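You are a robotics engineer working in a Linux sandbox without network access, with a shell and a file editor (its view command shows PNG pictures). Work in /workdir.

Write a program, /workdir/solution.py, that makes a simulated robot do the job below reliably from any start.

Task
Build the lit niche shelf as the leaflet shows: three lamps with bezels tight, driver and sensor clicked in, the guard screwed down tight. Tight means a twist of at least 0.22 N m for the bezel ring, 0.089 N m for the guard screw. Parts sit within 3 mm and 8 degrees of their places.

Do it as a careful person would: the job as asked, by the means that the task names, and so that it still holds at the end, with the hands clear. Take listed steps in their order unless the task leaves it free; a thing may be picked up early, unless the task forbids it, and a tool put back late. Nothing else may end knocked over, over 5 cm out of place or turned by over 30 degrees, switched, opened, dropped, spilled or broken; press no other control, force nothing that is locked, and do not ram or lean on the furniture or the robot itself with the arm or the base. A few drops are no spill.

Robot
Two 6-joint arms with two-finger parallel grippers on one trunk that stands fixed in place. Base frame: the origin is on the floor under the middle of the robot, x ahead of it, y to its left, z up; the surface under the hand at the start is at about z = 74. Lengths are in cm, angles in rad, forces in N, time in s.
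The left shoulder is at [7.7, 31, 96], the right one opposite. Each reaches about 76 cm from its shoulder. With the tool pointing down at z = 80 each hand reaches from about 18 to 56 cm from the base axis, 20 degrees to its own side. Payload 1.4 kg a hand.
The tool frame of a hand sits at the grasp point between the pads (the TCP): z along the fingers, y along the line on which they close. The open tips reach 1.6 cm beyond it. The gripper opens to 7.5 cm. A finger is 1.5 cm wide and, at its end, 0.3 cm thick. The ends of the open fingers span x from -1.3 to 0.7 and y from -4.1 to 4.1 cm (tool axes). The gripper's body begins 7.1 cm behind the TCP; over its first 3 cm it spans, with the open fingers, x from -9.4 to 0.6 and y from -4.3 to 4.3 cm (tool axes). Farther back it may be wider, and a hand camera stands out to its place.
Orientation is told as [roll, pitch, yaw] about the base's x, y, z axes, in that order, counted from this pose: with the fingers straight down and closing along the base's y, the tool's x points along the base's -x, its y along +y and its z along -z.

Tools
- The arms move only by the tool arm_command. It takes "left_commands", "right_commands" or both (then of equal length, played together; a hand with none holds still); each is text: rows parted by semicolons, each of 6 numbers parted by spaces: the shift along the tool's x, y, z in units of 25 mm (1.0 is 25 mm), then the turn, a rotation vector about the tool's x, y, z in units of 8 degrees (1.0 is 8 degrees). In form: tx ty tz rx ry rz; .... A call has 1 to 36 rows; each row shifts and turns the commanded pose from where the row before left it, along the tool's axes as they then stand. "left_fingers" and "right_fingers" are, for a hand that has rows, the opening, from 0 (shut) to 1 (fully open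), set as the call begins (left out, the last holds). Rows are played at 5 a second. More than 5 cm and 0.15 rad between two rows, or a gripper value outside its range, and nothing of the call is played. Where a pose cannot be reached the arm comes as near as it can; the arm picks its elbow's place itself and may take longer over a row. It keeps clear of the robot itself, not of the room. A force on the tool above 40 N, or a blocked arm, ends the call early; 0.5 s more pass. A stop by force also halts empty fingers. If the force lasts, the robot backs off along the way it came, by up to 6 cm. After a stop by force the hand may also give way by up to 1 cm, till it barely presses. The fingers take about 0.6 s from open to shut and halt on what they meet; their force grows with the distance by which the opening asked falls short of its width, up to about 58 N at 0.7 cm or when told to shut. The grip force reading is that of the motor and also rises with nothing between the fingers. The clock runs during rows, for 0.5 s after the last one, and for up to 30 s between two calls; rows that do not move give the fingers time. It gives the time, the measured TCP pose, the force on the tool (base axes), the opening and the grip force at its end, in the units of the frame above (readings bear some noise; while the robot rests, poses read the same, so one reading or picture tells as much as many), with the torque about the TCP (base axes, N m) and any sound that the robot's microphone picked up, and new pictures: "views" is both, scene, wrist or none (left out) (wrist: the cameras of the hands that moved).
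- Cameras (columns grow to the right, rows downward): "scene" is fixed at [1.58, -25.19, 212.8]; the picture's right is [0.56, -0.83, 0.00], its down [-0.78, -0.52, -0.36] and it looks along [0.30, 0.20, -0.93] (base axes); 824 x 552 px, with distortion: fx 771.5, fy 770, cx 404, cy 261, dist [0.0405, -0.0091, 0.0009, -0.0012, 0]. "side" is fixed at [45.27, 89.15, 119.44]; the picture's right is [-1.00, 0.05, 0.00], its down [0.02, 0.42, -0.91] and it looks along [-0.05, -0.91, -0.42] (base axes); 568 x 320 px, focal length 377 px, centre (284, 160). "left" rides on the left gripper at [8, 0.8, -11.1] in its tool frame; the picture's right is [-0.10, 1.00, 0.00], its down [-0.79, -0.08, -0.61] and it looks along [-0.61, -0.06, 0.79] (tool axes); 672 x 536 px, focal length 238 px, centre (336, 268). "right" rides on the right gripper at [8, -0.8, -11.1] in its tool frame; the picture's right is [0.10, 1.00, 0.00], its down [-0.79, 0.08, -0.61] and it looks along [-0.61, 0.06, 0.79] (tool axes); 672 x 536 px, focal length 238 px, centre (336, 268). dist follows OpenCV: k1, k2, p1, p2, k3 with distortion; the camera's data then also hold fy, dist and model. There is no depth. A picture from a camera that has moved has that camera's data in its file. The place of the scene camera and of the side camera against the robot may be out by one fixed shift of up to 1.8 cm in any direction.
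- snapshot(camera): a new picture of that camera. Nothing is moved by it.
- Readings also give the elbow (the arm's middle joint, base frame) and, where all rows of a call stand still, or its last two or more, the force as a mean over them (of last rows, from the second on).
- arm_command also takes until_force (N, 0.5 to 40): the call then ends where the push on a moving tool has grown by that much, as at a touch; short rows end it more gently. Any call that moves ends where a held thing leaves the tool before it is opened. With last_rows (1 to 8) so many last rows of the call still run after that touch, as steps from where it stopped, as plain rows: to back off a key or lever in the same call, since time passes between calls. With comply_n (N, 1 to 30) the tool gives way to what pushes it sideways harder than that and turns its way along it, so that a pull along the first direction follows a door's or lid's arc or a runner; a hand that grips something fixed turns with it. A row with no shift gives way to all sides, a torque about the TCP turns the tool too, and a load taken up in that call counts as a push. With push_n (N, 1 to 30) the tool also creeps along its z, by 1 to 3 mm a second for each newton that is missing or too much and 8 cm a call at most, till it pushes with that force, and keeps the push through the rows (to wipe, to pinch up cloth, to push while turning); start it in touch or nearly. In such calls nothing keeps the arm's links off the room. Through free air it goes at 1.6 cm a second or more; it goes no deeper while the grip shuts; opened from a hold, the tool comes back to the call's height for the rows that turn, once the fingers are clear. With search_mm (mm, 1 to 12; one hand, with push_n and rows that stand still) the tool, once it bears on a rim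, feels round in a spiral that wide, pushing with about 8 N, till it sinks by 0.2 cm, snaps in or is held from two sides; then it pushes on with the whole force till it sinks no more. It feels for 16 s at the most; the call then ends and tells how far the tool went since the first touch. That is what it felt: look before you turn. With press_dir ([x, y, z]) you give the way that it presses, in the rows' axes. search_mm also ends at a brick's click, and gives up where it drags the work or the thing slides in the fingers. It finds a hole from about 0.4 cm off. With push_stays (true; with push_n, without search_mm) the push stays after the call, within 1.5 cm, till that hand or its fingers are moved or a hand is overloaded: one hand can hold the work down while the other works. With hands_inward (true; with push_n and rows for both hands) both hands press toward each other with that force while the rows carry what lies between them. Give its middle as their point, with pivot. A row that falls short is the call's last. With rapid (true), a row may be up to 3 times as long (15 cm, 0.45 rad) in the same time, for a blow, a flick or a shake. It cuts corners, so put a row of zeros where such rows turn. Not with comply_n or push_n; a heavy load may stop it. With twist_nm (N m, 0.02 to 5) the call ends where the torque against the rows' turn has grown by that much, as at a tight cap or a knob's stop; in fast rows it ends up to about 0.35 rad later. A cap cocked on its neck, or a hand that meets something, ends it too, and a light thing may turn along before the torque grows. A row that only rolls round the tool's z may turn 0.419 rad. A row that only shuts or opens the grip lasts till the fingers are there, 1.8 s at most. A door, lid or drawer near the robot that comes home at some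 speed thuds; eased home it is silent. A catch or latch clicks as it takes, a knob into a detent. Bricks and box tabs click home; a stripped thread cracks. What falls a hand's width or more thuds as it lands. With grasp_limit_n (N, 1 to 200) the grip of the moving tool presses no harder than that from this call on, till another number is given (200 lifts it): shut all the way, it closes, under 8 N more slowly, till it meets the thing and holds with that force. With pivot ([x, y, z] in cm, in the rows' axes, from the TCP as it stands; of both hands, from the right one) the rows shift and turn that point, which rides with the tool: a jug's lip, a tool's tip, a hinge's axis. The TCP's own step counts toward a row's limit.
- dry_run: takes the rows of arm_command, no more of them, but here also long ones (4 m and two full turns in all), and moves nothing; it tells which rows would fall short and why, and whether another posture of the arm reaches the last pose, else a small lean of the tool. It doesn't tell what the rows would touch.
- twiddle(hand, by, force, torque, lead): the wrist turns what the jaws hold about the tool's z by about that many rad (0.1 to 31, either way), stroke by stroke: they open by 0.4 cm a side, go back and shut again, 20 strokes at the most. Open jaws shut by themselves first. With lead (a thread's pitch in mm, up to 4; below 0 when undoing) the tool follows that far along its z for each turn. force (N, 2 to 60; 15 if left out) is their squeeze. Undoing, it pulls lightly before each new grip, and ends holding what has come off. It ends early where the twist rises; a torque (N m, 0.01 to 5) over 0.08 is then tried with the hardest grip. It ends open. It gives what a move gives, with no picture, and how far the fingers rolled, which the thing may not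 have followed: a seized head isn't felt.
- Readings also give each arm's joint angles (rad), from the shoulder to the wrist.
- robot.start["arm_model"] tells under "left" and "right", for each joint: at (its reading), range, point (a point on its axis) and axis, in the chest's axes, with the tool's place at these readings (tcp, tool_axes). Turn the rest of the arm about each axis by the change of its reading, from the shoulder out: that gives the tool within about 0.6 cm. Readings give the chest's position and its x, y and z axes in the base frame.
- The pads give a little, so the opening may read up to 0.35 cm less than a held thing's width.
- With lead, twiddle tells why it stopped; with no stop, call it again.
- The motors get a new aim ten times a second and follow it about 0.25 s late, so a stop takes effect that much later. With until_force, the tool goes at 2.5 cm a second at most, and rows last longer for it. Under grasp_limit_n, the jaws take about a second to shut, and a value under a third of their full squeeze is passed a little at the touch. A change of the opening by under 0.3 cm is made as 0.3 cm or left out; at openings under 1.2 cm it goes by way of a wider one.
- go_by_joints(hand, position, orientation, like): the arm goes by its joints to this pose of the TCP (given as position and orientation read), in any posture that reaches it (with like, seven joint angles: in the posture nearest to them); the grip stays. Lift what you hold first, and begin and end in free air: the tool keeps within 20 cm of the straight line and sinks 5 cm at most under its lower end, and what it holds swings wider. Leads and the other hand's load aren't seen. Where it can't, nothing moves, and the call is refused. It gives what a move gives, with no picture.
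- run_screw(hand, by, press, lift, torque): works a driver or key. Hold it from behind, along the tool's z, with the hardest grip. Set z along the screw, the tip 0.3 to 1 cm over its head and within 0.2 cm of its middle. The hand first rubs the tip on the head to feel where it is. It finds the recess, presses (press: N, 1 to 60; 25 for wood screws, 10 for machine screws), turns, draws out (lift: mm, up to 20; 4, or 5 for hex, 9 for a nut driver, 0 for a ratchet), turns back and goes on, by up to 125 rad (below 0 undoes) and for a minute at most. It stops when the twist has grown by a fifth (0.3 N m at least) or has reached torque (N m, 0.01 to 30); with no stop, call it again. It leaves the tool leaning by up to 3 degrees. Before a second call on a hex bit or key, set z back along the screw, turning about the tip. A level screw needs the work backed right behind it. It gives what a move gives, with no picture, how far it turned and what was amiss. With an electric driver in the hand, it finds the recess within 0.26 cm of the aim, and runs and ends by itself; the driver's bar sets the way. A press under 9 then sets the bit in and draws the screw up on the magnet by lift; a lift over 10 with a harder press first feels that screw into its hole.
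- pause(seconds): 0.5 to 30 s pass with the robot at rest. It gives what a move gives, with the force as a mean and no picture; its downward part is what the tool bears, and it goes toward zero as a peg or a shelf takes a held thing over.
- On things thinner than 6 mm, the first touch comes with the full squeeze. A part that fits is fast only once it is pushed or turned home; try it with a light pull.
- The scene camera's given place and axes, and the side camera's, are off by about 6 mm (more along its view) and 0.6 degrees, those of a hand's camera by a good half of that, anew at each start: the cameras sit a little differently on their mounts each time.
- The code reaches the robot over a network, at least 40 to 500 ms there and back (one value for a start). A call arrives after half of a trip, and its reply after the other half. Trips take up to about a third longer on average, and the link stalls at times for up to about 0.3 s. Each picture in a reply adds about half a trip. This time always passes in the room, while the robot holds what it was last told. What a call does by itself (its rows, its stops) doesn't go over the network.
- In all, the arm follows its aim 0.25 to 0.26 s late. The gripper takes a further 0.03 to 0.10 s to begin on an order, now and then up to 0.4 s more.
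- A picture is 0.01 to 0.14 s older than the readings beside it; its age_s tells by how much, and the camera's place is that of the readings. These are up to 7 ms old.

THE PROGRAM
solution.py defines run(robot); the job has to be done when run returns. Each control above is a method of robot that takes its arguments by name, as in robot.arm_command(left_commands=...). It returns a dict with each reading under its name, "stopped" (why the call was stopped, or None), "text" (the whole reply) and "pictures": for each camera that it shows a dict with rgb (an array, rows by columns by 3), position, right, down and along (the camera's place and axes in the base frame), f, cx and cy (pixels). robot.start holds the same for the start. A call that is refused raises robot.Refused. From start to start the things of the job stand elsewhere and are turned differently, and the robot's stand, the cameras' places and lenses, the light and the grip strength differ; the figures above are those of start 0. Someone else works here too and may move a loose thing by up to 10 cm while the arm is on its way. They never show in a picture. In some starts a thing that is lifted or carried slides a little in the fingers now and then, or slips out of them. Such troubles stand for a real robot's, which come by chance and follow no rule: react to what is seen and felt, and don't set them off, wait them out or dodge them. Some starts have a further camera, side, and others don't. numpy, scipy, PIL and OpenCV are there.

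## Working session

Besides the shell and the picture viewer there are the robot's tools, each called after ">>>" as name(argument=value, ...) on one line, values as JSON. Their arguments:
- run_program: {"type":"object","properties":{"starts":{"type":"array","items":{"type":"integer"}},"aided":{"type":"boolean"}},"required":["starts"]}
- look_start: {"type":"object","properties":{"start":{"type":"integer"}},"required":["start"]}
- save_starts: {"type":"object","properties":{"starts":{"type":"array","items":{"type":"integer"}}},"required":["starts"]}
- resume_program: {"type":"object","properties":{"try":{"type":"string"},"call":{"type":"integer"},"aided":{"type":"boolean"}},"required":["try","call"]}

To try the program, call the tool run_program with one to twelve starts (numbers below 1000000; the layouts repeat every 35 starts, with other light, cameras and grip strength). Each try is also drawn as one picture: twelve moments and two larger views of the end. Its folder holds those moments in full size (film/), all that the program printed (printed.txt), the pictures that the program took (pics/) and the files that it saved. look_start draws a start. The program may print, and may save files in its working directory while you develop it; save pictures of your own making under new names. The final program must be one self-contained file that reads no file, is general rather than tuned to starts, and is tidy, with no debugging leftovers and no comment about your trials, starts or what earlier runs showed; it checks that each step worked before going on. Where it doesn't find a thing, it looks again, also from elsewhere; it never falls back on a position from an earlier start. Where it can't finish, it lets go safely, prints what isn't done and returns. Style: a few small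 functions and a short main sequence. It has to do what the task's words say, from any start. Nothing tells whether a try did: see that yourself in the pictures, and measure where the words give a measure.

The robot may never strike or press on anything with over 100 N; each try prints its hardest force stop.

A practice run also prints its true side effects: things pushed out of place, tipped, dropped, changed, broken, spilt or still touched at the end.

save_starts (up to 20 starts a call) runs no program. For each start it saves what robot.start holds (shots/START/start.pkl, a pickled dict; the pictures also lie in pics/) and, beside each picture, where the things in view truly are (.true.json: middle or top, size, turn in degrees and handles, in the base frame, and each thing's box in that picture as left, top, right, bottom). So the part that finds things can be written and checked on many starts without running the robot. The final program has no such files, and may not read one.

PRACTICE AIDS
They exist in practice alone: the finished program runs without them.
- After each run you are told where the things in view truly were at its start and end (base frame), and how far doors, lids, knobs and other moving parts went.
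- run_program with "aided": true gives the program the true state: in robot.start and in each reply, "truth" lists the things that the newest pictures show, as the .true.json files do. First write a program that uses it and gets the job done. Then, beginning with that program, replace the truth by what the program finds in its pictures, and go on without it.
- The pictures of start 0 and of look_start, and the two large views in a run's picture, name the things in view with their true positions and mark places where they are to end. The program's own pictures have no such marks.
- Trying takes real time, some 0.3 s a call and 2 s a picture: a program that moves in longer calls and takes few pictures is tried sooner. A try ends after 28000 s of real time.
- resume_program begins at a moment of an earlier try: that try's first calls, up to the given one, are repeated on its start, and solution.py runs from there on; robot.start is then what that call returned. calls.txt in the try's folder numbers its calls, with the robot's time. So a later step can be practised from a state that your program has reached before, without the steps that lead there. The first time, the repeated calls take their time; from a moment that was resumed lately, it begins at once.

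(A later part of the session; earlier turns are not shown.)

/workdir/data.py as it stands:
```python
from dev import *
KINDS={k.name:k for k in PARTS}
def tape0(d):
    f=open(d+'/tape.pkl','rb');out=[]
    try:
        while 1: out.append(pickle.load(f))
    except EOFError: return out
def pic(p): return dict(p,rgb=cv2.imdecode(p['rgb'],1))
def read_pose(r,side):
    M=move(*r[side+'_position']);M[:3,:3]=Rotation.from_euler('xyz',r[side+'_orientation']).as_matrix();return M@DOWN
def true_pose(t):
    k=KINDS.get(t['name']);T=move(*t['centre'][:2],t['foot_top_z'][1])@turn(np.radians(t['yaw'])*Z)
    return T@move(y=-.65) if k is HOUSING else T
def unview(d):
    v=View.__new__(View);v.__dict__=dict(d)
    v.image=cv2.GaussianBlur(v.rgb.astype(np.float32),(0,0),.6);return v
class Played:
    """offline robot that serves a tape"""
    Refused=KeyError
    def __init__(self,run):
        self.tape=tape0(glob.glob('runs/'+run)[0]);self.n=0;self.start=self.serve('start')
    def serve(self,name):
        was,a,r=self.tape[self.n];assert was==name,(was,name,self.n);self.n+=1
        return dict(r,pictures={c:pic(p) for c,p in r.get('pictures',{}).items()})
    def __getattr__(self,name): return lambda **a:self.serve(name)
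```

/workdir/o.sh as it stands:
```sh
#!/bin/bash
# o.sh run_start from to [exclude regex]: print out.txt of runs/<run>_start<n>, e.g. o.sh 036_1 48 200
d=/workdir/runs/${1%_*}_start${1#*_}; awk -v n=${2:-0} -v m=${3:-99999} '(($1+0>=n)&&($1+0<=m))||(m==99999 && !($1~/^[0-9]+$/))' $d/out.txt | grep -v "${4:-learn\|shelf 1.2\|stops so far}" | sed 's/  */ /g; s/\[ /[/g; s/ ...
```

```bash
cd /workdir && cat src/g_parts.py; sed -n 1,220p src/c_models.py | grep -n -A60 'class Kind' | head -120
```

```text
# ---------------------------------------------------------------- parts in the hands' pictures

def leanings(most):
    """Upright, and leaning to all sides by up to this angle."""
    rings = np.linspace(0, most, round(most / 0.27) + 1)[1:]
    return [move()] + [turn(t * np.array([np.cos(a), np.sin(a), 0])) for t in rings for a in np.arange(8) * PI / 4]


def levelled(T):
    """The pose with its z upright, or straight down if it is nearer to that."""
    return swung(T, np.cross(T[:3, 2] * np.sign(T[2, 2]), Z))


def across(view, T, reach, step):
    """The pose, shifted over a grid that faces the camera."""
    return view.pose @ shifted(inv(view.pose) @ T, span(reach, step), span(reach, step))


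def best_of(view, kind, poses, blur=1.5):
    poses = np.array(poses)
    edges = kind.edges(carry(inv(poses[len(poses) // 2]), view.eye))
    return poses[np.argmax(edge_scores(view, edges, poses, blur))]


def refit(view, kind, T, shift=0.5):
    """The fit of a part that lies near this pose; level, unless the picture speaks against it."""
    lean, twist, scale = 0.02 + kind.leans / 3, 0.2 if kind.ways else 1e-4, 0.05 if kind.lying else 0.003
    fit = Fit(view, kind.edges, T, [shift] * 3 + [lean, lean, twist], (4, 3, 2, 2), scale=scale)
    if abs(fit.pose[2, 2]) < (0.996 if kind is MODULE else 0.975):
        return fit
    flat = Fit(view, kind.edges, levelled(fit.pose), [shift] * 3 + [0.006, 0.006, twist], (3, 2, 2), scale=scale)
    return flat if flat.score > 0.85 * fit.score else fit


def search_part(view, kind, near, reach=2.0):
    """The best fit of a part within reach of a pose."""
    near = move(*near[:3, 3]) @ turn(yaw_of(near) * Z)
    turns = leanings(kind.leans)
    if any(kind.half):
        turns = [turn((a + b) * Z) @ turn(c * Y) for a in (0, PI) for b in span(0.1, 0.1) for c in span(0.25, 0.25)]
    elif kind is SENSOR:
        turns += [kind.resting(R, -kind.height * Z) for R in kind.on_side(1, PI)]
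    starts = []
    for R in turns:
        poses = shifted(near @ R, span(reach, 0.2), span(reach, 0.2), span(1, 1))
        scores = edge_scores(view, kind.edges(carry(inv(near @ R), view.eye))[::2], poses, 2.0)
        starts.append((scores.max(), poses[np.argmax(scores)]))
    fits = []
    for _, T in sorted(starts, key=lambda each: -each[0])[:5]:
        T = refit(view, kind, T).pose
        if kind.ways and not any(kind.half):
            poses = [T @ turn(a * Z) for a in np.arange(0, 2 * PI / kind.ways, 0.08)]
            T = max(poses, key=lambda T: edge_scores(view, kind.edges(carry(inv(T), view.eye)), T, 1.0))
        fits.append(refit(view, kind, T))
    return max(fits, key=lambda fit: fit.score)


def paint_sensor(view, T, middle):
    """How blue the sensor looks round this pixel. Its stem is white; its cap mirrors the ceiling or the table."""
    ring, eye, image = arc(0 * Z, 1, Z, 24)[:, :3], carry(inv(T), view.eye), np.zeros((400, 400), np.uint8)
    sight = (T[:3, 3] - view.eye) / norm(T[:3, 3] - view.eye)
    for radius, top, bottom in [(0.8, -1.0, -2.2), (1.08, 0, -1.0)][::1 if eye[2] > -1 else -1]:
        upper, lower = radius * ring + top * Z, radius * ring + bottom * Z
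        faces = [(np.array([upper[k], lower[k], lower[k - 1], upper[k - 1]]), ring[k] + ring[k - 1]) for k in range(24)]
        for corners, out in faces + [(upper, Z), (lower, -Z)] + [(0.375 * ring, Z)] * (top == 0):
            normal = T[:3, :3] @ out / norm(out)
            up = normal[2] + 0.3 if top else (sight - 2 * (sight @ normal) * normal)[2]
            blue = 250 if norm(corners[0]) < 0.5 else np.interp(up, [-0.4, 0.8], [20, 95 if top else 115])
            if (eye - corners[0]) @ out > 0:
                cv2.fillConvexPoly(image, (4 * (view.project(carry(T, corners)) - middle + 50)).astype(np.int32), blue)
    return cv2.GaussianBlur(cv2.resize(image, (100, 100), interpolation=cv2.INTER_AREA).astype(np.float32), (0, 0), 1)


def match_sensor(view, poses, reach):
    """Score and pose of the best match of the sensor on its side, within reach of one of these poses."""
    blue, matches = np.log((view.image[..., 2] + 8) / (view.image[..., 0] + 8)), []
    blue[view.free == 0] = np.median(blue[view.free > 0])
    for T in poses:
        middle, pixel = view.project(carry(T, -1.1 * Z)), max(carry(inv(view.pose), T[:3, 3])[2], 5) / view.focal[0]
        painted, n = paint_sensor(view, T, middle), round(reach / pixel)
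        near = cv2.dilate((painted > 5).astype(np.uint8), np.ones((11, 11)))
        patch = cv2.getRectSubPix(blue, (100 + 2 * n,) * 2, np.clip(middle, 0, np.array(blue.shape[::-1]) - 1).tolist())
        scores = cv2.matchTemplate(patch, painted, cv2.TM_CCOEFF_NORMED, mask=near)
        _, score, _, at = cv2.minMaxLoc(np.where(abs(scores) < 1, scores, 0))
        matches.append((score, move(*view.pose[:3, :2] @ (np.array(at) - n) * pixel) @ T))
    return max(matches, key=lambda match: match[0])


def track_sensor(view, T, reach, yaws):
    """The same near one pose, turned by any of these angles and in both of the ways in which it comes to lie."""
    turns = [turn((yaw_of(T) + a) * Z) @ turn(tilt * Y) for a in yaws for tilt in (1.29, PI / 2)]
    return match_sensor(view, [move(*carry(T, -1.1 * Z)) @ R @ move(z=1.1) for R in turns], reach)


def spot_sensor(view, foot):
    """The same near a point of a surface."""
    _, T = match_sensor(view, [SENSOR.resting(R, foot) for R in SENSOR.on_side(16)], 2.0)
    return track_sensor(view, move(*on_level(view, T[:3, 3], foot[2] + 1.1) - T[:3, 3]) @ T, 0.6, span(PI, PI / 20))


def blank_shelf(rig, view):
    """Mask what belongs on the shelf; gives the pixels of the guard's tabs, on which a screw may lie."""
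    fit, tabs = rig.find_shelf(view, 1.2, 0.03), np.zeros_like(view.free)
    shelf = fit.pose if fit.share > 0.45 else rig.shelf
    for mark in SHELF_MARKS:
        view.hide(carry(shelf, corners(*mark)), 1)
    for part in rig.fitted:
        outline = carry(raised(part.pose, 0 if part.fast else part.kind.short), part.kind.outline())
        view.hide(carry(shelf, np.maximum(outline, [-np.inf, -np.inf, 0])), 1)
    for hole in SCREW_HOLES * (not rig.wanted(GUARD)):
        hull = view.hull(carry(shelf, corners(POCKET + 0.95 * (hole - POCKET) + 0.1 * Z, 1.27, 0.97)))
        cv2.fillConvexPoly(tabs, hull, 1)
        cv2.polylines(view.free, [hull], True, 0, 3)
    return tabs * view.free > 0


def metal(rig, view, point):
    """How much each pixel differs from what is around it as bare steel does, in spots as small as a screw at this point."""
    tabs = gap(rig.shelf, SHELF.half, point) < 3 and blank_shelf(rig, view)
    rgb, plain = view.rgb.copy(), (view.free > 0) & ~np.asarray(tabs)
    rgb[~plain] = np.median(rgb[plain], 0)
    over_wood = np.log((view.rgb + np.float32(8)) / (cv2.medianBlur(rgb, 41) + np.float32(8)))
    bluer, lighter = over_wood[..., 2] - over_wood[..., 0], over_wood[..., 1]
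    shine = np.clip(np.maximum(bluer / 0.2, (abs(lighter + 0.1) - 0.3) / 0.5 + 5 * np.minimum(bluer, 0)), 0, 1)
    if np.any(tabs):
        light = np.log(view.rgb[tabs, 1] + 8.0)
        shine[tabs] = np.interp(light - np.percentile(light, 60), [-0.9, -0.6, 0.08, 0.3], [1, 0, 0, 1])
    solid = cv2.GaussianBlur(shine, (0, 0), 1) * view.free > 0.62
    _, spots, boxes, _ = cv2.connectedComponentsWithStats(solid.astype(np.uint8))
    large = norm(boxes[:, 2:4]) > 3.8 * view.focal[0] / carry(inv(view.pose), point)[2]
    return shine * view.free * (cv2.dilate((large[spots] & solid).astype(np.uint8), np.ones((5, 5))) == 0)


def match_head(view, T, reach):
    """Score and pose of the best match of a screw's head, which is bright when seen from straight above."""
    poses, view = across(view, T, reach, 0.05), copy(view)
    pixels = view.project(carry_all(poses, np.vstack([arc(-0.1 * Z, r, Z, 16)[:, :3] for r in (0.32, 0.52)])))
    ring, around = np.split(np.log(sample(view.image, pixels)[..., 1:].mean(-1) + 15), 2, -1)
    scores = np.sort(np.clip(ring - around, -1, 1), -1)[:, :12].mean(-1)
    view.free = np.ones_like(view.free)
    return scores.max(), Fit(view, SCREW.edges, poses[np.argmax(scores)], [0.1, 0.1] + [1e-4] * 4, (2, 2), scale=0.05).pose


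def match_screw(view, shine, poses):
    """Score and pose of the best match of a screw's outline among these poses, which are all turned alike."""
    T, mask = poses[len(poses) // 2], np.zeros((64, 64), np.uint8)
    middle, outline = view.project(carry(T, -0.6 * Z)), SCREW.outline()
    if T[2, 2] > 0.99:
        outline[:, 2] = np.maximum(outline[:, 2], -1.25)
    for points in np.split(carry(T, outline), 2):
        hull = cv2.convexHull((16 * (view.project(points) - middle + 32)).astype(np.int32))
        cv2.fillConvexPoly(mask, hull, 255, cv2.LINE_AA, 4)
    away = cv2.distanceTransform((mask < 70).astype(np.uint8), cv2.DIST_L2, 3)
    offsets = np.argwhere(away < 4.5)[:, ::-1] - 32
    inside, sector = away[away < 4.5] == 0, (np.arctan2(*offsets.T) % (2 * PI) // (PI / 3))
    zones = np.array([inside] + [~inside & (sector == k) for k in range(6)], np.float32).T
    pixels = view.project(carry_all(poses, -0.6 * Z[None])) + offsets
    free = sample(view.free, pixels)
    means = (sample(shine, pixels) * free) @ zones / np.maximum(free @ zones, 0.5 * zones.sum(0) + 1e-6)
    scores = means[:, 0] - 0.7 * means[:, 1:].mean(1) - 0.4 * means[:, 1:].max(1)
    return scores.max(), poses[np.argmax(scores)]


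def spot_screw(rig, view, foot, reach):
    """Scores and poses of a screw that stands or lies near this point of a surface, one for each way it may be turned."""
    shine, grid = metal(rig, view, foot), span(reach, 0.12)
    standing = [move(), turn(PI * Y)]
    rough = [match_screw(view, shine, shifted(SCREW.resting(R, foot), grid, grid)) for R in standing + SCREW.on_side(12)]
    middle = Part(SCREW, max(rough, key=lambda match: match[0])[1]).middle
    matches = [match_screw(view, shine, across(view, SCREW.resting(R, np.r_[middle[:2], foot[2]]), 0.6, 0.06))
               for R in standing + SCREW.on_side(36)]
    head = match_head(view, SCREW.resting(move(), foot), reach)
    return [head if head[0] > 0.55 else matches[0]] + matches[1:]


def settle(rig, part, eye):
    """Add a line of sight to a small part, and put the part where these lines meet what it rests on."""
    part.sightings.append((eye, part.pose[:3, 3].copy()))
    ways = [(point - eye) / norm(point - eye) for eye, point in part.sightings]
    rows = np.vstack([(np.eye(3) - np.outer(way, way)) / 0.04 for way in ways])
    wanted = np.concatenate([block @ point for block, (_, point) in zip(np.split(rows, len(ways)), part.sightings)])
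    rest, options = part.pose[2, 3] - carry(part.pose, part.kind.outline())[:, 2].min(), []
    for level, spread in ((TABLE, 0.15), (TRAY_TOP, 0.15), (SHELF_TOP, 0.15), (part.pose[2, 3] - rest, 1.0)):
        A, b = np.r_[rows, [Z / spread]], np.r_[wanted, (level + rest) / spread]
        point = np.linalg.lstsq(A, b, rcond=None)[0]
        odd = 4 * (rig.surface(point + part.middle - part.pose[:3, 3]) != level) + 4 * spread
        options.append((norm(A @ point - b) ** 2 + odd, point))
    trace("settle", part.kind.name, np.array([o[0] for o in options]), min(options, key=lambda option: option[0])[1])
    part.pose[:3, 3] = min(options, key=lambda option: option[0])[1]


def track(rig, view, part, reach):
    """The pose of a part that should lie within reach of where it was."""
    kind = part.kind
    if kind is SCREW:
        score, T = match_head(view, part.pose, reach)
        if score < 0.55 or part.pose[2, 2] < 0.9:
            score, T = match_screw(view, metal(rig, view, part.middle), across(view, part.pose, reach, 0.04))
        good = score > 0.25
    elif kind is SENSOR and part.lies:
        score, T = track_sensor(view, part.pose, reach, span(0.24, 0.06))
        good = score > 0.6
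    else:
        fit = refit(view, kind, best_of(view, kind, across(view, part.pose, reach, 0.1)))
        score, T, good = fit.share, fit.pose, fit.share > 0.55
    trace("track", kind.name, round(score, 2), (T - part.pose)[:3, 3], "tilt", np.degrees(tilt_of(T)).round())
    if not good:
        raise Trouble(f"the {kind.name} is not where it was")
    return T


def track_load(view, hand, load):
    """How a part sits in the fingers, between which it may have slid or tipped."""
    kind, pads, before = load.kind, move(z=1.3), hand @ load.pose
    if kind is SCREW:
        score, T = match_head(view, before, 0.6)
        trace("load", round(score, 2), (inv(hand) @ T - load.pose)[:3, 3] * 10)
        if score < 0.55:
            raise Trouble("the guard screw has moved in the fingers")
        return inv(hand) @ T
    axes, twist, scale = move(), 0.1 if kind.ways and not any(kind.half) else 0.02, 0.05 if kind.lying else 0.006
    axes[:3, :3] = np.c_[np.cross(hand[:3, 1], before[:3, 2]), hand[:3, 1], before[:3, 2]]
    tips = kind is not DIFFUSER     # its plain rim doesn't tell its tilt
    moved = best_of(view, kind, [hand @ move(x, 0, z) @ pads @ turn(a * Y) @ inv(pads) @ load.pose
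                                 for x in span(0.9, 0.15) for z in span(0.6, 0.2) for a in span(0.36 * tips, 0.09)])
    still, slid = (Fit(view, kind.edges, T, [0.3, 0.06, deep, roll, tip, twist], (3, 2, 2), axes=axes, scale=scale)
                   for T, deep, roll, tip in ((before, 0.06, 0.012, 0.04 if any(kind.half) else 0.008), (moved, 0.15, 0.05, 0.02 + 0.08 * tips)))
    sight = (view.eye - before[:3, 3]) / norm(view.eye - before[:3, 3])
    mirrored = not any(kind.half) and slid.pose[:3, 2] @ before[:3, 2] < (slid.pose[:3, 2] @ sight) * (before[:3, 2] @ sight)
    fit = slid if slid.score > 1.1 * still.score + 3 and slid.share > 0.55 and not mirrored else still
    trace("load", fit is slid, round(fit.share, 2), fit.count, step_of(inv(pads) @ inv(hand) @ fit.pose @ inv(load.pose) @ pads) * [10, 10, 10, 57, 57, 57])
    if fit.share < 0.45 and tips:
        raise Trouble(f"the {kind.name} has moved in the fingers")
    return inv(hand) @ fit.pose if fit.share > 0.45 else load.pose
140:class Kind:
141-    """A kind of part. Seen from above it is a rectangle of half sides `half`, grown by `radius`."""
142-    name: str
143-    radius: float
144-    height: float
145-    looks: list             # colours, each with the distances from the rectangle between which it shows
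146-    edges: object
147-    width: float            # between the pads
148-    depth: float            # how far the fingers reach down its sides
149-    seats: list = ()        # where its top belongs on the shelf
150-    entry: float = 0.0      # how far over its seat it meets the rim of its hole
151-    short: float = 0.0      # how far over its seat it stays till it is pressed or turned home
152-    ways: int = 0           # in how many turns it fits; 0 for all
153-    half: tuple = (0, 0)
154-    handles: tuple = ((0, 0),)
155-    weight: float = 0.0
156-    leans: float = 0.0      # how far it may lean where it lies
157-    lying: float = 0.0      # its tilt when it lies on its side, if it is apt to
158-    profile: tuple = ()     # radius and depth of rings round it, unless it is as wide all the way down
159-
160-    def outline(self):
161-        a = np.arange(16) * PI / 8 + 0.01
162-        out = np.c_[np.cos(a), np.sin(a)]
163-        rings = self.profile or ((self.radius, 0), (self.radius, self.height))
164-        return np.vstack([np.c_[r * out + np.sign(out) * self.half, 0 * a - depth] for r, depth in rings])
165-
166-    def resting(self, R, point):
167-        """The pose in which it rests on a point when it is turned like this."""
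168-        middle = carry(R, -self.height / 2 * Z)
169-        return move(*point - np.r_[middle[:2], carry(R, self.outline())[:, 2].min()]) @ R
170-
171-    def on_side(self, n, tilt=None):
172-        return [turn(a * Z) @ turn((self.lying if tilt is None else tilt) * Y) for a in np.arange(n) * 2 * PI / n]
173-
174-
175-def over(points, height):
176-    return [move(*point + height * Z) for point in points]
177-
178-
179-SHELF = Kind("shelf", 0.5, 2.8, [(ORANGE, 0, 0.3)], lambda eye: SHELF_EDGES, 4.68, 1.0,
180-             ways=1, half=(14.5, 8), handles=((0.1, 0.7),), weight=8.0)
181-HOUSING = Kind("lamp housing", 2.9, 2.6, [(BLACK, 0, 1.4), (METAL, 2.2, 2.6)], housing_edges, 4.86, 0.5,
182-               over(LAMPS, 1.2), 1.4, ways=1, leans=0.35)
183-MODULE = Kind("light module", 2.1, 2.4, [(YELLOW, 0, 0.6), (WHITE, 1.2, 1.8)], module_edges, 4.1, 0.75,
184-              over(LAMPS, 2.1), 1.5, ways=2, leans=0.8)
185-DIFFUSER = Kind("diffuser", 2.45, 1.2, [(CREAM, 0, 2.2)], diffuser_edges, 4.76, 0.8, over(LAMPS, 2.4), 0.9,
186-                leans=0.3)
187-BEZEL = Kind("bezel ring", 2.85, 2.3, [(BLACK, 2.0, 2.7), (SHADED, 3.6, 4.2)], bezel_edges, 5.62, 1.2,
188-             over(LAMPS, 2.7), 2.0, 0.45, leans=0.3)
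189-SENSOR = Kind("touch sensor", 1.1, 2.2, [(SENSOR_TOP, 0, 0.9), (SHADED, 1.6, 2.1), (SHADED, 1.6, 2.1)], sensor_edges,
190-              2.1, 0.55, over([SENSOR_HOLE], 1.0), 1.2, 0.25, leans=0.3, lying=1.45,
191-              profile=((1.1, 0), (1.1, 1.0), (0.76, 2.2)))
192-DRIVER = Kind("plug-in driver", 0.3, 3.2, [(WHITE, 0, 0.2)], driver_edges, 3.55, 0.8, over([POCKET], 1.0), 2.2, 0.25,
193-              ways=1, half=(5.2, 1.5), handles=((2.0, 0), (0, 0)), leans=0.4)
194-GUARD = Kind("driver guard", 0.3, 1.3, [(GREY, 0, 0.2)], guard_edges, 4.25, 0.95, over([POCKET], 1.3), 1.0,
195-             ways=2, half=(5.55, 1.85), handles=((0, 0), (3, 0), (-3, 0)), leans=0.3)
196-SCREW = Kind("guard screw", 0.4, 1.75, [], head_edges, 0.8, 0.33, over(SCREW_HOLES, 0.67), 1.25, 1.0, lying=1.39,
197-             profile=((0.2, 0), (0.4, 0.14), (0.4, 0.52), (0.2, 0.52), (0.2, 1.6), (0.1, 1.75)))
198-PARTS = [HOUSING, MODULE, DIFFUSER, BEZEL, SENSOR, DRIVER, GUARD, SCREW]
199-
200-
```

```bash
cd /workdir && ls runs/046_start2 | grep -v '^pics' | sed -n 1,200p | tr '\n' ' ' | cut -c1-3000; cat pv.py | head -50; rm -f v/a.png; python3 pv.py 046_start2 'p0131*,p0148*,p0218*,p0275*,p0283*,p0300*' 3 400 90 nodots
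```

```text
calls.txt film film.png out.txt p0022_high_shelf.pkl p0054_examine_housing.pkl p0056_high_housing.pkl p0059_hover_housing.pkl p0066_sight_housing.pkl p0068_sight_housing.pkl p0070_sight_housing.pkl p0074_check_housing.pkl p0079_examine_housing.pkl p0081_high_housing.pkl p0083_hover_housing.pkl p0090_sight_housing.pkl p0093_sight_housing.pkl p0095_sight_housing.pkl p0099_check_housing.pkl p0104_examine_housing.pkl p0106_high_housing.pkl p0108_hover_housing.pkl p0114_sight_housing.pkl p0118_sight_housing.pkl p0120_sight_housing.pkl p0124_check_housing.pkl p0129_examine_module.pkl p0131_high_module.pkl p0134_hover_module.pkl p0148_examine_module.pkl p0150_examine_module.pkl p0155_check_housing.pkl p0159_high_module.pkl p0162_hover_module.pkl p0168_sight_module.pkl p0171_sight_module.pkl p0173_sight_module.pkl p0177_check_module.pkl p0182_examine_module.pkl p0184_examine_module.pkl p0186_high_module.pkl p0189_hover_module.pkl p0196_sight_module.pkl p0199_sight_module.pkl p0201_sight_module.pkl p0205_check_module.pkl p0210_examine_module.pkl p0214_examine_module.pkl p0218_examine_module.pkl p0222_examine_module.pkl p0224_examine_module.pkl p0228_examine_module.pkl p0232_examine_module.pkl p0236_examine_module.pkl p0238_examine_module.pkl p0240_examine_module.pkl p0242_examine_module.pkl p0267_examine_module.pkl p0271_examine_module.pkl p0275_examine_module.pkl p0279_examine_module.pkl p0283_examine_module.pkl p0292_examine_module.pkl p0296_examine_module.pkl p0300_examine_module.pkl p0304_examine_module.pkl p0306_examine_module.pkl p0308_examine_module.pkl p0312_examine_module.pkl p0314_examine_module.pkl p0316_examine_module.pkl p0318_examine_module.pkl p0320_examine_module.pkl p0345_examine_module.pkl p0349_examine_module.pkl p0353_examine_module.pkl p0357_examine_module.pkl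 p0359_examine_module.pkl p0368_examine_module.pkl p0372_examine_module.pkl p0376_examine_module.pkl p0380_examine_module.pkl p0382_examine_module.pkl p0384_examine_module.pkl p0388_examine_module.pkl p0390_examine_module.pkl p0392_examine_module.pkl p0394_examine_module.pkl p0396_examine_module.pkl p0421_examine_module.pkl p0425_examine_module.pkl p0429_examine_module.pkl p0433_examine_module.pkl p0442_examine_module.pkl p0446_examine_module.pkl p0450_examine_module.pkl p0454_examine_module.pkl p0456_examine_module.pkl p0460_examine_module.pkl p0462_examine_module.pkl p0466_examine_module.pkl p0470_examine_module.pkl p0472_examine_module.pkl p0474_examine_module.pkl p0499_examine_module.pkl p0503_examine_module.pkl p0507_examine_module.pkl p0516_examine_module.pkl p0520_examine_module.pkl p0524_examine_module.pkl p0528_examine_module.pkl p0530_examine_module.pkl p0534_examine_module.pkl p0536_examine_module.pkl p0540_examine_module.pkl p0544_examine_module.pkl p0546_examine_module.pkl p0548_examine_module.pkl p0573_examine_module.pkl p0577_examine_module.pkl p0581_examine_module.pkl p0585_examine_module.pkl p0587_examine_module.pkl p0596_examine_module.pkl p0600_examine_module.p
# pv.py runprefix pattern[,pattern] cols size [half-window px] : crops round the part of the kept pictures
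from data import *
import os
KINDS['shelf']=SHELF
def load(f):
    d=pickle.load(open(f,'rb'));v=dict(d['view']);v['rgb']=cv2.imdecode(v['rgb'],1);v['free']=cv2.imdecode(v['free'],0).astype(np.float32)
    d['view']=unview(v);d['kind']=KINDS[d['kind']];d['name']=f.split('/')[1].split('start')[1]+':'+os.path.basename(f)[1:-4].lstrip('0');return d
def files(run,pats): return sorted(f for p in pats.split(',') for f in glob.glob(f'runs/{run}/p*{p}*.pkl'))
def crop(d,size,half,T=None,dots=True):
    v=d['view'];T=d['pose'] if T is None else T;u=v.project(carry(T,-d['kind'].height/3*Z)).astype(int);u=np.clip(u,0,[671,535])
    c=np.pad(v.rgb,((half,half),(half,half),(0,0)))[u[1]:u[1]+2*half,u[0]:u[0]+2*half,::-1];k=size/2/half
    im=cv2.resize(c,None,fx=k,fy=k,interpolation=cv2.INTER_CUBIC);px=lambda P:((v.project(carry(T,P))-u+half+.5)*k*16-8).astype(np.int32)
    if dots and d['kind'] is SCREW:
        for pts in np.split(SCREW.outline(),2): cv2.polylines(im,[cv2.convexHull(px(pts))],True,(0,255,0),1,cv2.LINE_AA,4)
    elif dots:
        for p in px(d['kind'].edges(carry(inv(T),v.eye))[:,:3]): cv2.circle(im,tuple(map(int,p)),12,(0,255,0),-1,cv2.LINE_AA,4)
    return label(im,d['name'])
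def true_of(d,kind=None,near=None):
    kind=kind or d['kind'];near=d['pose'][:3,3] if near is None else near
    ts=[t for t in d['truth'] or [] if t['name'].endswith(kind.name)]
    return min(ts,key=lambda t:norm(np.array(t['centre'])-near)) if ts else None
if __name__=='__main__':
    a=sys.argv;mont([crop(load(f),int(a[4]),int(a[5]) if len(a)>5 else 70,dots=len(a)<7) for f in files(a[1],a[2])],int(a[3]),'v/a.png')Traceback (most recent call last):
  File "/workdir/pv.py", line 23, in <module>
    a=sys.argv;mont([crop(load(f),int(a[4]),int(a[5]) if len(a)>5 else 70,dots=len(a)<7) for f in files(a[1],a[2])],int(a[3]),'v/a.png')
               ~~~~^^^^^^^^^^^^^^^^^^^^^^^^^^^^^^^^^^^^^^^^^^^^^^^^^^^^^^^^^^^^^^^^^^^^^^^^^^^^^^^^^^^^^^^^^^^^^^^^^^^^^^^^^^^^^^^^^^^^^
  File "/workdir/mont.py", line 4, in mont
    H=max(i.shape[0] for i in ims);W=max(i.shape[1] for i in ims)
ValueError: max() iterable argument is empty
```

View /workdir/v/a.png

```text
The path /workdir/v/a.png does not exist. Please provide a valid path.
```

```bash
cd /workdir && rm -f v/a.png; python3 pv.py 046_start2 '0131,0148,0218,0275,0283,0300' 3 400 90 nodots
```

```text
(no output)
```

View /workdir/v/a.png

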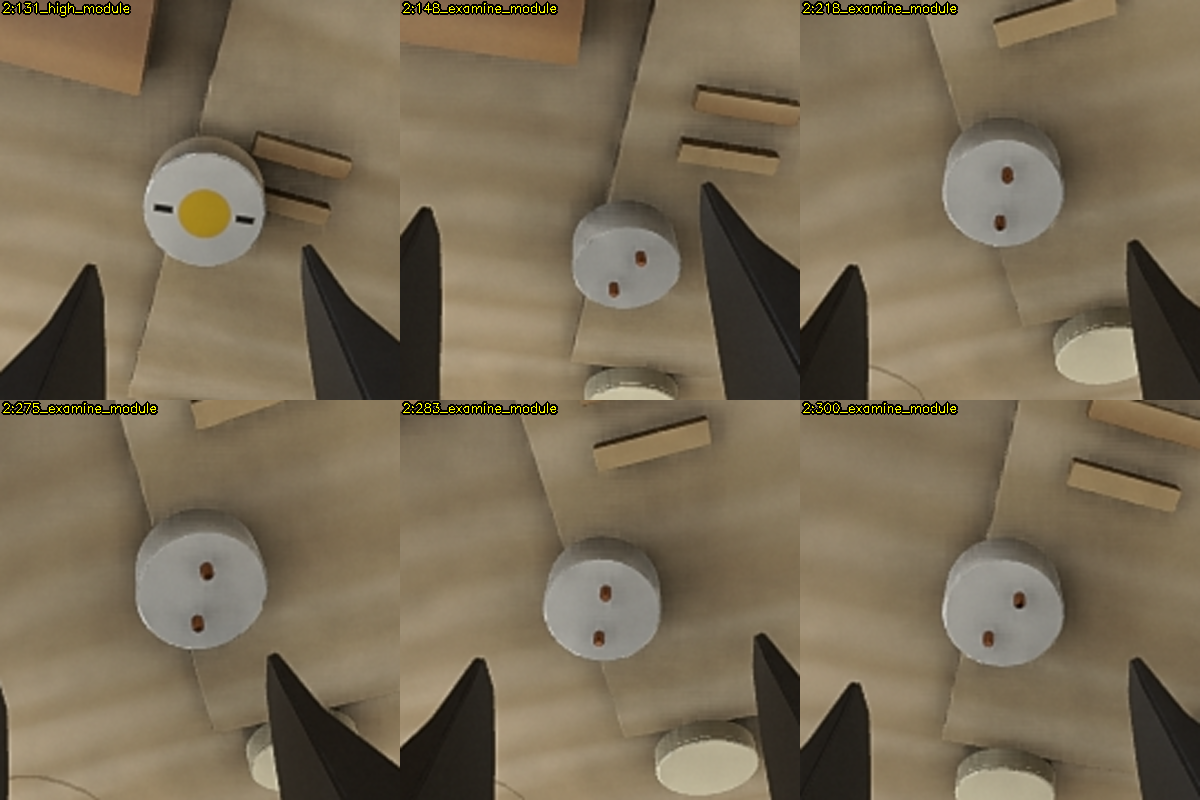

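```bash
cd /workdir && ./o.sh 046_23 125 260 'learn\|shelf 1\|rehearse\|lowered' 150 | head -70; echo; ./o.sh 046_27 120 252 'learn\|shelf 1\|rehearse\|lowered\|off seat\|load \|check \|track' 150 | head -50
```

```text
 125 track lamp housing 0.92 [0.1 -0. -0.1] tilt 0.0
 127 track lamp housing 0.88 [-0. -0.1 -0.1] tilt 0.0
 130 shut 4.82 26.0
 133 load False 0.93 77 [0.7 -0.2 0.2 -0.7 -0.2 2.4]
 137 load False 0.96 79 [-0. 0.1 0.1 -0. -0.2 -0.1]
 138 off seat [0.3 0.6 -0.3] [0.1 -0.1 0.3]
 139 load False 0.96 80 [-0.1 -0.1 0. -0.1 -0.3 -0.]
 139 off seat [-0.2 -0.2 -0.4] [0.1 -0.4 0.1]
 143 track lamp housing 0.89 [0. -0.1 -0.] tilt 0.0
 143 check lamp housing [-0. -0.8 0.] -0.3496024339747805 [0.1 -0.3 0.]
 143 ## housing2 OK 69
 143 ===== module0 at 388 09:51:15 cpu 38
 148 examine light module left [48.5 23.2 76.1] 0.98 [0.4 -0.3 -0.2] tilt 0.0
 148 plan light module [48.9 22.9 77.1] tilt 0.0 left direct 0.5 best 0.5 take 0.0 hand tilt 0.0 None
 150 track light module 1.0 [-0.1 -0.1 0.1] tilt 0.0
 153 track light module 0.97 [-0.1 -0.1 -0.1] tilt 0.0
 156 shut 4.07 26.5
 159 load False 0.67 49 [-1.8 -0.2 -0.7 -0.1 -0.2 -0.3]
 163 load False 0.69 50 [0.4 0. -0.6 -0. -0.2 0.3]
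 164 off seat [-0. 0. 5.1] [0.1 0.1 0.]
 166 load False 0.79 57 [0.3 0. -0.4 -0.1 -0. -0.1]
 166 off seat [-0.2 -2. 6.2] [0.6 -0.5 -0.1]
 170 load False 0.74 53 [0.1 0. -0.4 0. -0.1 0.3]
 171 off seat [1.2 0.5 2.4] [0.2 -0.2 0.4]
 173 load False 0.81 60 [1.1 -0.2 -0.4 -0.3 -0.1 2.1]
 173 off seat [0.7 -1.6 1.6] [0.5 0.2 -2.1]
 177 shelf 3 358 0.74
 177 track light module 0.31 [-1.1 0.4 1.1] tilt 16.0
 177 TROUBLE the light module is not where it was
 183 scene shelf 0.6341463414634146
 186 examine light module right [36.3 -9.6 77.9] 0.4 [1.2 -2.2 0.] tilt 41.0
 190 examine light module left [45.8 42.6 76.1] 0.91 [0.1 -0.2 -0.3] tilt 17.0
 195 track lamp housing 0.75 [0.2 0. 0.4] tilt 0.0
 195 check lamp housing [3.8 1.4 0.] 3.738073436237812 [0.1 -0.1 2.8]
 195 ## module0 OK 144
 195 ===== housing0 at 532 09:54:38 cpu 54
 200 examine lamp housing right [37.3 -12.4 76.7] 0.89 [0. 0. 0.4] tilt 8.0
 203 track lamp housing 0.86 [0.2 0. 0.4] tilt 7.0
 203 check lamp housing [3.5 1.1 0.] 3.5267969518820053 [7.2 -0.5 4.2]
 203 plan lamp housing [37.5 -12.3 78.4] tilt 8.0 right direct 0.2 best 0.2 take 0.2 hand tilt 8.0 None
 205 track lamp housing 0.81 [-0.1 0. -0.2] tilt 0.0
 208 track lamp housing 0.93 [0.1 0.1 0.1] tilt 7.0
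 211 shut 4.86 31.6
 214 load False 0.85 70 [-0.5 -0. -0.9 -0.4 -0.3 0.1]
 217 load False 0.85 70 [0.4 -0. -0.5 -0.1 -0.1 -0.1]
 218 off seat [0.4 0.7 -1.] [-0.5 0.2 -0.1]
 219 load False 0.87 71 [0.2 -0.1 -0.3 -0.2 -0.1 -0.]
 219 off seat [0.2 0.2 -0.5] [-0.5 -0.1 -0.]
 223 track lamp housing 0.82 [-0. 0. 0.] tilt 0.0
 223 check lamp housing [-0.5 0.1 0.] 0.06901806156847101 [-0.3 0.1 -0.2]
 223 ## housing0 OK 61
 223 ===== module0 at 594 09:55:52 cpu 61
 228 examine light module left [45.8 42.6 76.1] 0.86 [0.2 -0.2 -0.3] tilt 18.0
 228 plan light module [46.3 42.5 77.] tilt 18.0 left direct 1.8 best 1.8 take 0.1 hand tilt 4.0 None
 230 track light module 0.85 [-0. 0. 0.] tilt 18.0
 233 track light module 0.81 [-0. -0.2 0.1] tilt 18.0
 236 shut 4.07 26.6
 239 load False 0.74 54 [-2.5 -0.2 -0. 0.4 -0.4 0.5]
 242 load False 0.73 53 [0.2 0. -0.3 -0.1 -0.2 -0.1]
 243 off seat [1.2 -0.7 -0.5] [-0.1 0.2 0.2]
 244 load False 0.74 54 [0.1 0. -0.1 -0.3 -0. -0.1]
 244 off seat [1.2 -1.1 -0.4] [-0.4 -0.1 0.3]
 248 track light module 0.86 [0. -0.1 -0.1] tilt 0.0
 248 check light module [-0.5 -0.5 0.] -0.8642665206782851 [0.5 -0.2 -0.]
 248 ## module0 OK 62
 248 ===== module1 at 655 09:57:04 cpu 68
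 253 examine light module left [38.9 29.9 76.1] 1.0 [0.7 -0.2 -0.2] tilt 18.0
 253 plan light module [39.2 29.9 77.1] tilt 18.0 left direct 0.5 best 0.5 take 0.4 hand tilt 18.0 None
 255 track light module 1.0 [0. -0.1 -0.] tilt 17.0
 258 track light module 0.95 [-0.1 0. 0.1] tilt 16.0

 125 ## housing2 OK 67
 125 ===== module0 at 316 09:52:03 cpu 32
 130 examine light module left [46.9 32.2 76.1] 0.99 [0.1 0. 0.1] tilt 0.0
 130 plan light module [47. 32.2 77.4] tilt 0.0 left direct 0.1 best 0.1 take 0.0 hand tilt 0.0 None
 138 shut 4.06 32.0
 159 ## module0 OK 80
 159 ===== module1 at 396 09:55:46 cpu 39
 164 examine light module right [43.4 -20. 76.1] 0.3 [2.5 -1. 2.] tilt 61.0
 168 examine light module left [44.2 55.3 75.2] 0.84 [0.7 -0.2 0.4] tilt 34.0
 168 plan light module [44.7 55.7 76.6] tilt 34.0 left direct 2.0 best 2.0 take 1.3 hand tilt 22.0 None
 176 shut 4.06 26.2
 187 ## module1 OK 64
 187 ===== module2 at 460 09:57:34 cpu 47
 192 examine light module right [47.4 -18.8 76.1] 0.33 [-0.5 0.3 1.1] tilt 42.0
 194 examine light module right [47.2 -15.8 76.1] 0.34 [0.1 -0. -0.2] tilt 38.0
 196 examine light module right [47.2 -10.8 76.1] 0.27 [0.3 2.1 1.] tilt 26.0
 200 examine light module left [78.3 29.8 75.2] 0.33 [-1.4 2.1 -0.5] tilt 53.0
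 202 examine light module left [80.5 31.8 75.2] 0.31 [1.3 -0.5 0.9] tilt 34.0
 204 examine light module left [81. 16.7 75.2] 0.42 [1.6 1.2 0.] tilt 22.0
 206 examine light module left [78.5 8.2 75.2] 0.36 [-0.7 -2.5 0.6] tilt 52.0
 208 examine light module left [79.5 12.5 75.2] 0.19 [1.6 2.6 1.3] tilt 30.0
 212 examine light module right [80. -9.1 75.2] 0.35 [-2. 1.6 -0.8] tilt 43.0
 216 examine light module left [82. 21. 75.2] 0.43 [2.7 0.9 -0.1] tilt 0.0
 239 examine light module right [48.3 -17.7 76.1] 0.27 [-0.1 -0.6 -0.7] tilt 18.0
 243 examine light module left [37.5 9.5 78.] 0.9 [0.4 0.3 -0.3] tilt 0.0
 247 examine light module right [38.4 -0. 78.] 0.95 [-0.6 0.1 -0.3] tilt 0.0
 249 examine light module right [35.5 -0.7 78.] 0.93 [2.3 0.9 -0.3] tilt 0.0
 249 TROUBLE no loose light module is in sight
```

```bash
cd /workdir && ./o.sh 046_18 500 660 'learn\|shelf 1\|rehearse\|    back\|stroke\|     end\|centre' 150 | head -90
```

```text
 539 track bezel ring 0.87 [0.1 0.1 0.] tilt 0.0
 539 check bezel ring [0.6 1. 0.] 0.11069914175379836 [0.5 -0.7 -0.]
 539 ## fix-ring OK 154
 539 ===== ring2 at 1124 10:15:12 cpu 91
 544 examine bezel ring right [23.2 -36.4 76.] 0.9 [-0.1 0.4 -0.] tilt 0.0
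 544 plan bezel ring [23.1 -36. 77.2] tilt 0.0 right direct 0.7 best 0.7 take 0.3 hand tilt 0.0 None
 546 track bezel ring 0.86 [0. 0. 0.] tilt 0.0
 548 track bezel ring 0.87 [0. -0. -0.] tilt 0.0
 549 lowered [0.3 0.5 -0.2 0.3 0.1 -0.1]
 551 shut 5.62 28.0
 554 load False 0.9 63 [-1.6 0. -0.2 0.2 0.2 0.]
 557 load False 0.88 61 [0.1 -0.1 -0.2 0.2 0.2 0.]
 558 off seat [0.5 0.7 1.] [0.2 0.1 -0.1]
 559 load False 0.8 55 [0.1 0.1 -0.1 -0.1 -0.4 -0.]
 559 off seat [-0.2 1.2 1.8] [0.1 -0.1 0.3]
 563 track bezel ring 0.61 [-0.3 -0.8 0.2] tilt 10.0
 563 check bezel ring [-2.4 -9.2 0.] 2.0353568357080576 [9.4 3.2 0.]
 563 TROUBLE the bezel ring does not sit right
 569 scene shelf 0.6005917159763313
 572 examine bezel ring right [27.4 -14.3 79.] 1.0 [-0.2 -1.1 0.2] tilt 15.0
 572 plan bezel ring [27.2 -15.7 80.3] tilt 15.0 right direct 0.7 best 0.7 take 0.2 hand tilt 9.0 None
 574 track bezel ring 0.87 [0. 0. -0.2] tilt 17.0
 577 track bezel ring 0.86 [0.1 -0. -0.1] tilt 18.0
 578 lowered [-0.2 1. 0. 0.1 -0.2 0.]
 580 shut 5.62 28.2
 583 load False 0.82 58 [-1.5 -0.1 -0.3 0. -0.6 -0.]
 587 load False 0.79 56 [0.1 0.1 0. 0.2 -0.1 0.]
 588 off seat [-1.7 1.8 11.8] [0.3 -1.2 -0.2]
 590 load True 0.77 56 [-0.9 -0. -3.5 -1.3 -12.7 -0.1]
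 590 off seat [-6.9 3.8 11.7] [2.6 10. 0.2]
 594 load False 0.79 57 [0.2 0. -0.2 0.1 -0.2 0.1]
 595 off seat [-2.8 -1.2 7.8] [0.5 -1.1 -0.1]
 597 load False 0.82 59 [-0.1 -0.1 -0.1 -0.2 -0.2 -0.1]
 597 off seat [-3.5 -1.3 8.2] [0.7 -1.5 -0.7]
 601 load False 0.78 57 [0.1 0.3 -0. 0. -0.1 0.]
 602 off seat [3.8 6.8 14.6] [-1.9 -1.2 -0.2]
 604 load False 0.86 62 [-0.5 -0.2 -0.4 -0.3 -0.4 -0.]
 604 off seat [0.9 10.3 14.] [-2.2 -2.5 -0.5]
 608 load False 0.97 70 [0.1 -0. -0.1 0.2 -0.4 0.2]
 609 off seat [-2.5 1. 12.3] [-0.5 -2.2 -0.4]
 611 load False 0.97 69 [-0.4 0.1 0.3 -0.4 0.1 -0.2]
 611 off seat [-3.1 3.1 12.9] [-1. -3.7 -0.6]
 615 load False 0.93 68 [-0.1 0. 0.1 -0.3 -0.1 -0.1]
 616 off seat [-2.7 4.2 12.1] [-0.8 -2.4 -0.3]
 618 load False 0.94 68 [-0.3 0.1 0.1 -0. 0.4 -0.1]
 618 off seat [-3. 4.3 12.1] [-0.8 -4.1 -0.5]
 622 load False 0.78 57 [0.1 0. -0. -0.5 -0.2 -0.1]
 623 off seat [-2.8 3.4 11.] [-1.2 -2. 0.2]
 625 load False 0.5 36 [-0.6 -0.2 -0.2 0.1 -0.5 0.2]
 625 off seat [-4.4 6.9 10.5] [-0.9 -3. -0.1]
 625 TROUBLE the bezel ring does not go in
 636 scene shelf 0.6153846153846154
 639 examine bezel ring right [33.9 -54.5 76.1] 0.95 [1.3 1.2 -1.] tilt 0.0
 642 track diffuser 0.47 [-0.2 -0.3 -0.5] tilt 0.0
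 642 ## ring2 OK 256
 642 ===== diffuser2 at 1379 10:26:23 cpu 112
 647 examine diffuser right [27.3 -14.5 78.6] 0.92 [0.5 -1.7 0.1] tilt 36.0
 647 plan diffuser [28. -16.5 79.1] tilt 36.0 right direct 1.7 best 1.7 take 1.1 hand tilt 30.0 None
 649 track diffuser 0.83 [0. 0.1 0.] tilt 36.0
 651 track diffuser 0.75 [0. 0.1 0.] tilt 34.0
 652 lowered [0.1 -0.2 1.1 0. -0.1 -0.1]
 654 shut 4.75 28.2
 657 load False 0.98 44 [-1.8 0.2 0.3 -0. 0.2 0.]
```

```bash
cd /workdir && cat t94.py t96.py; python3 t94.py 046_start23 156 178 2>&1 | cut -c1-200
```

```text
from data import *
import sys
run,side=sys.argv[1:3]; tp=tape0('runs/'+run); sg=SIDES[side]
for i in range(int(sys.argv[3]),int(sys.argv[4])+1):
    n,a,r=tp[i]
    if side+'_position' not in r: continue
    T=read_pose(r,side); q=inverse(T,sg)
    print(i,n[:4],a.get(side+'_commands','').count(';')+1,T[:3,3].round(2),'q',q.round(2),'margin %.2f'%np.minimum(q-LOW,HIGH-q).min(),'body %.1f'%body_clearance(T),r[side+'_contact_force'],r[side+'_width'],r['time_s'])
from data import *
import sys
run,side=sys.argv[1:3]; tp=tape0('runs/'+run)
for i in map(int,sys.argv[3:]):
    n,a,r=tp[i]; T0=read_pose(tp[i-1][2],side); T=T0.copy(); out=[]
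    for row in a[side+'_commands'].split(';'):
        T=T@pose_of(np.array(row.split(),float)*np.repeat([2.5,np.radians(8)],3)); out.append(((T@move(z=2.3))[:3,3]-(T0@move(z=2.3))[:3,3]).round(1).tolist())
    print(i,out,'end',(read_pose(r,side)-T0)[:3,3].round(2),'dt %.1f'%(r['time_s']-tp[i-1][2]['time_s']),[l for l in r['text'].split('\n') if not l.startswith(('left_','right_','chest','time'))])
Traceback (most recent call last):
  File "/workdir/t94.py", line 3, in <module>
    run,side=sys.argv[1:3]; tp=tape0('runs/'+run); sg=SIDES[side]
                                                      ~~~~~^^^^^^
KeyError: '156'
```

```bash
cd /workdir && rm -f v/a.png; python3 pv.py 046_start23 '0159,0163,0166,0170,0173,0177' 3 420 150 nodots
```

```text
(no output)
```

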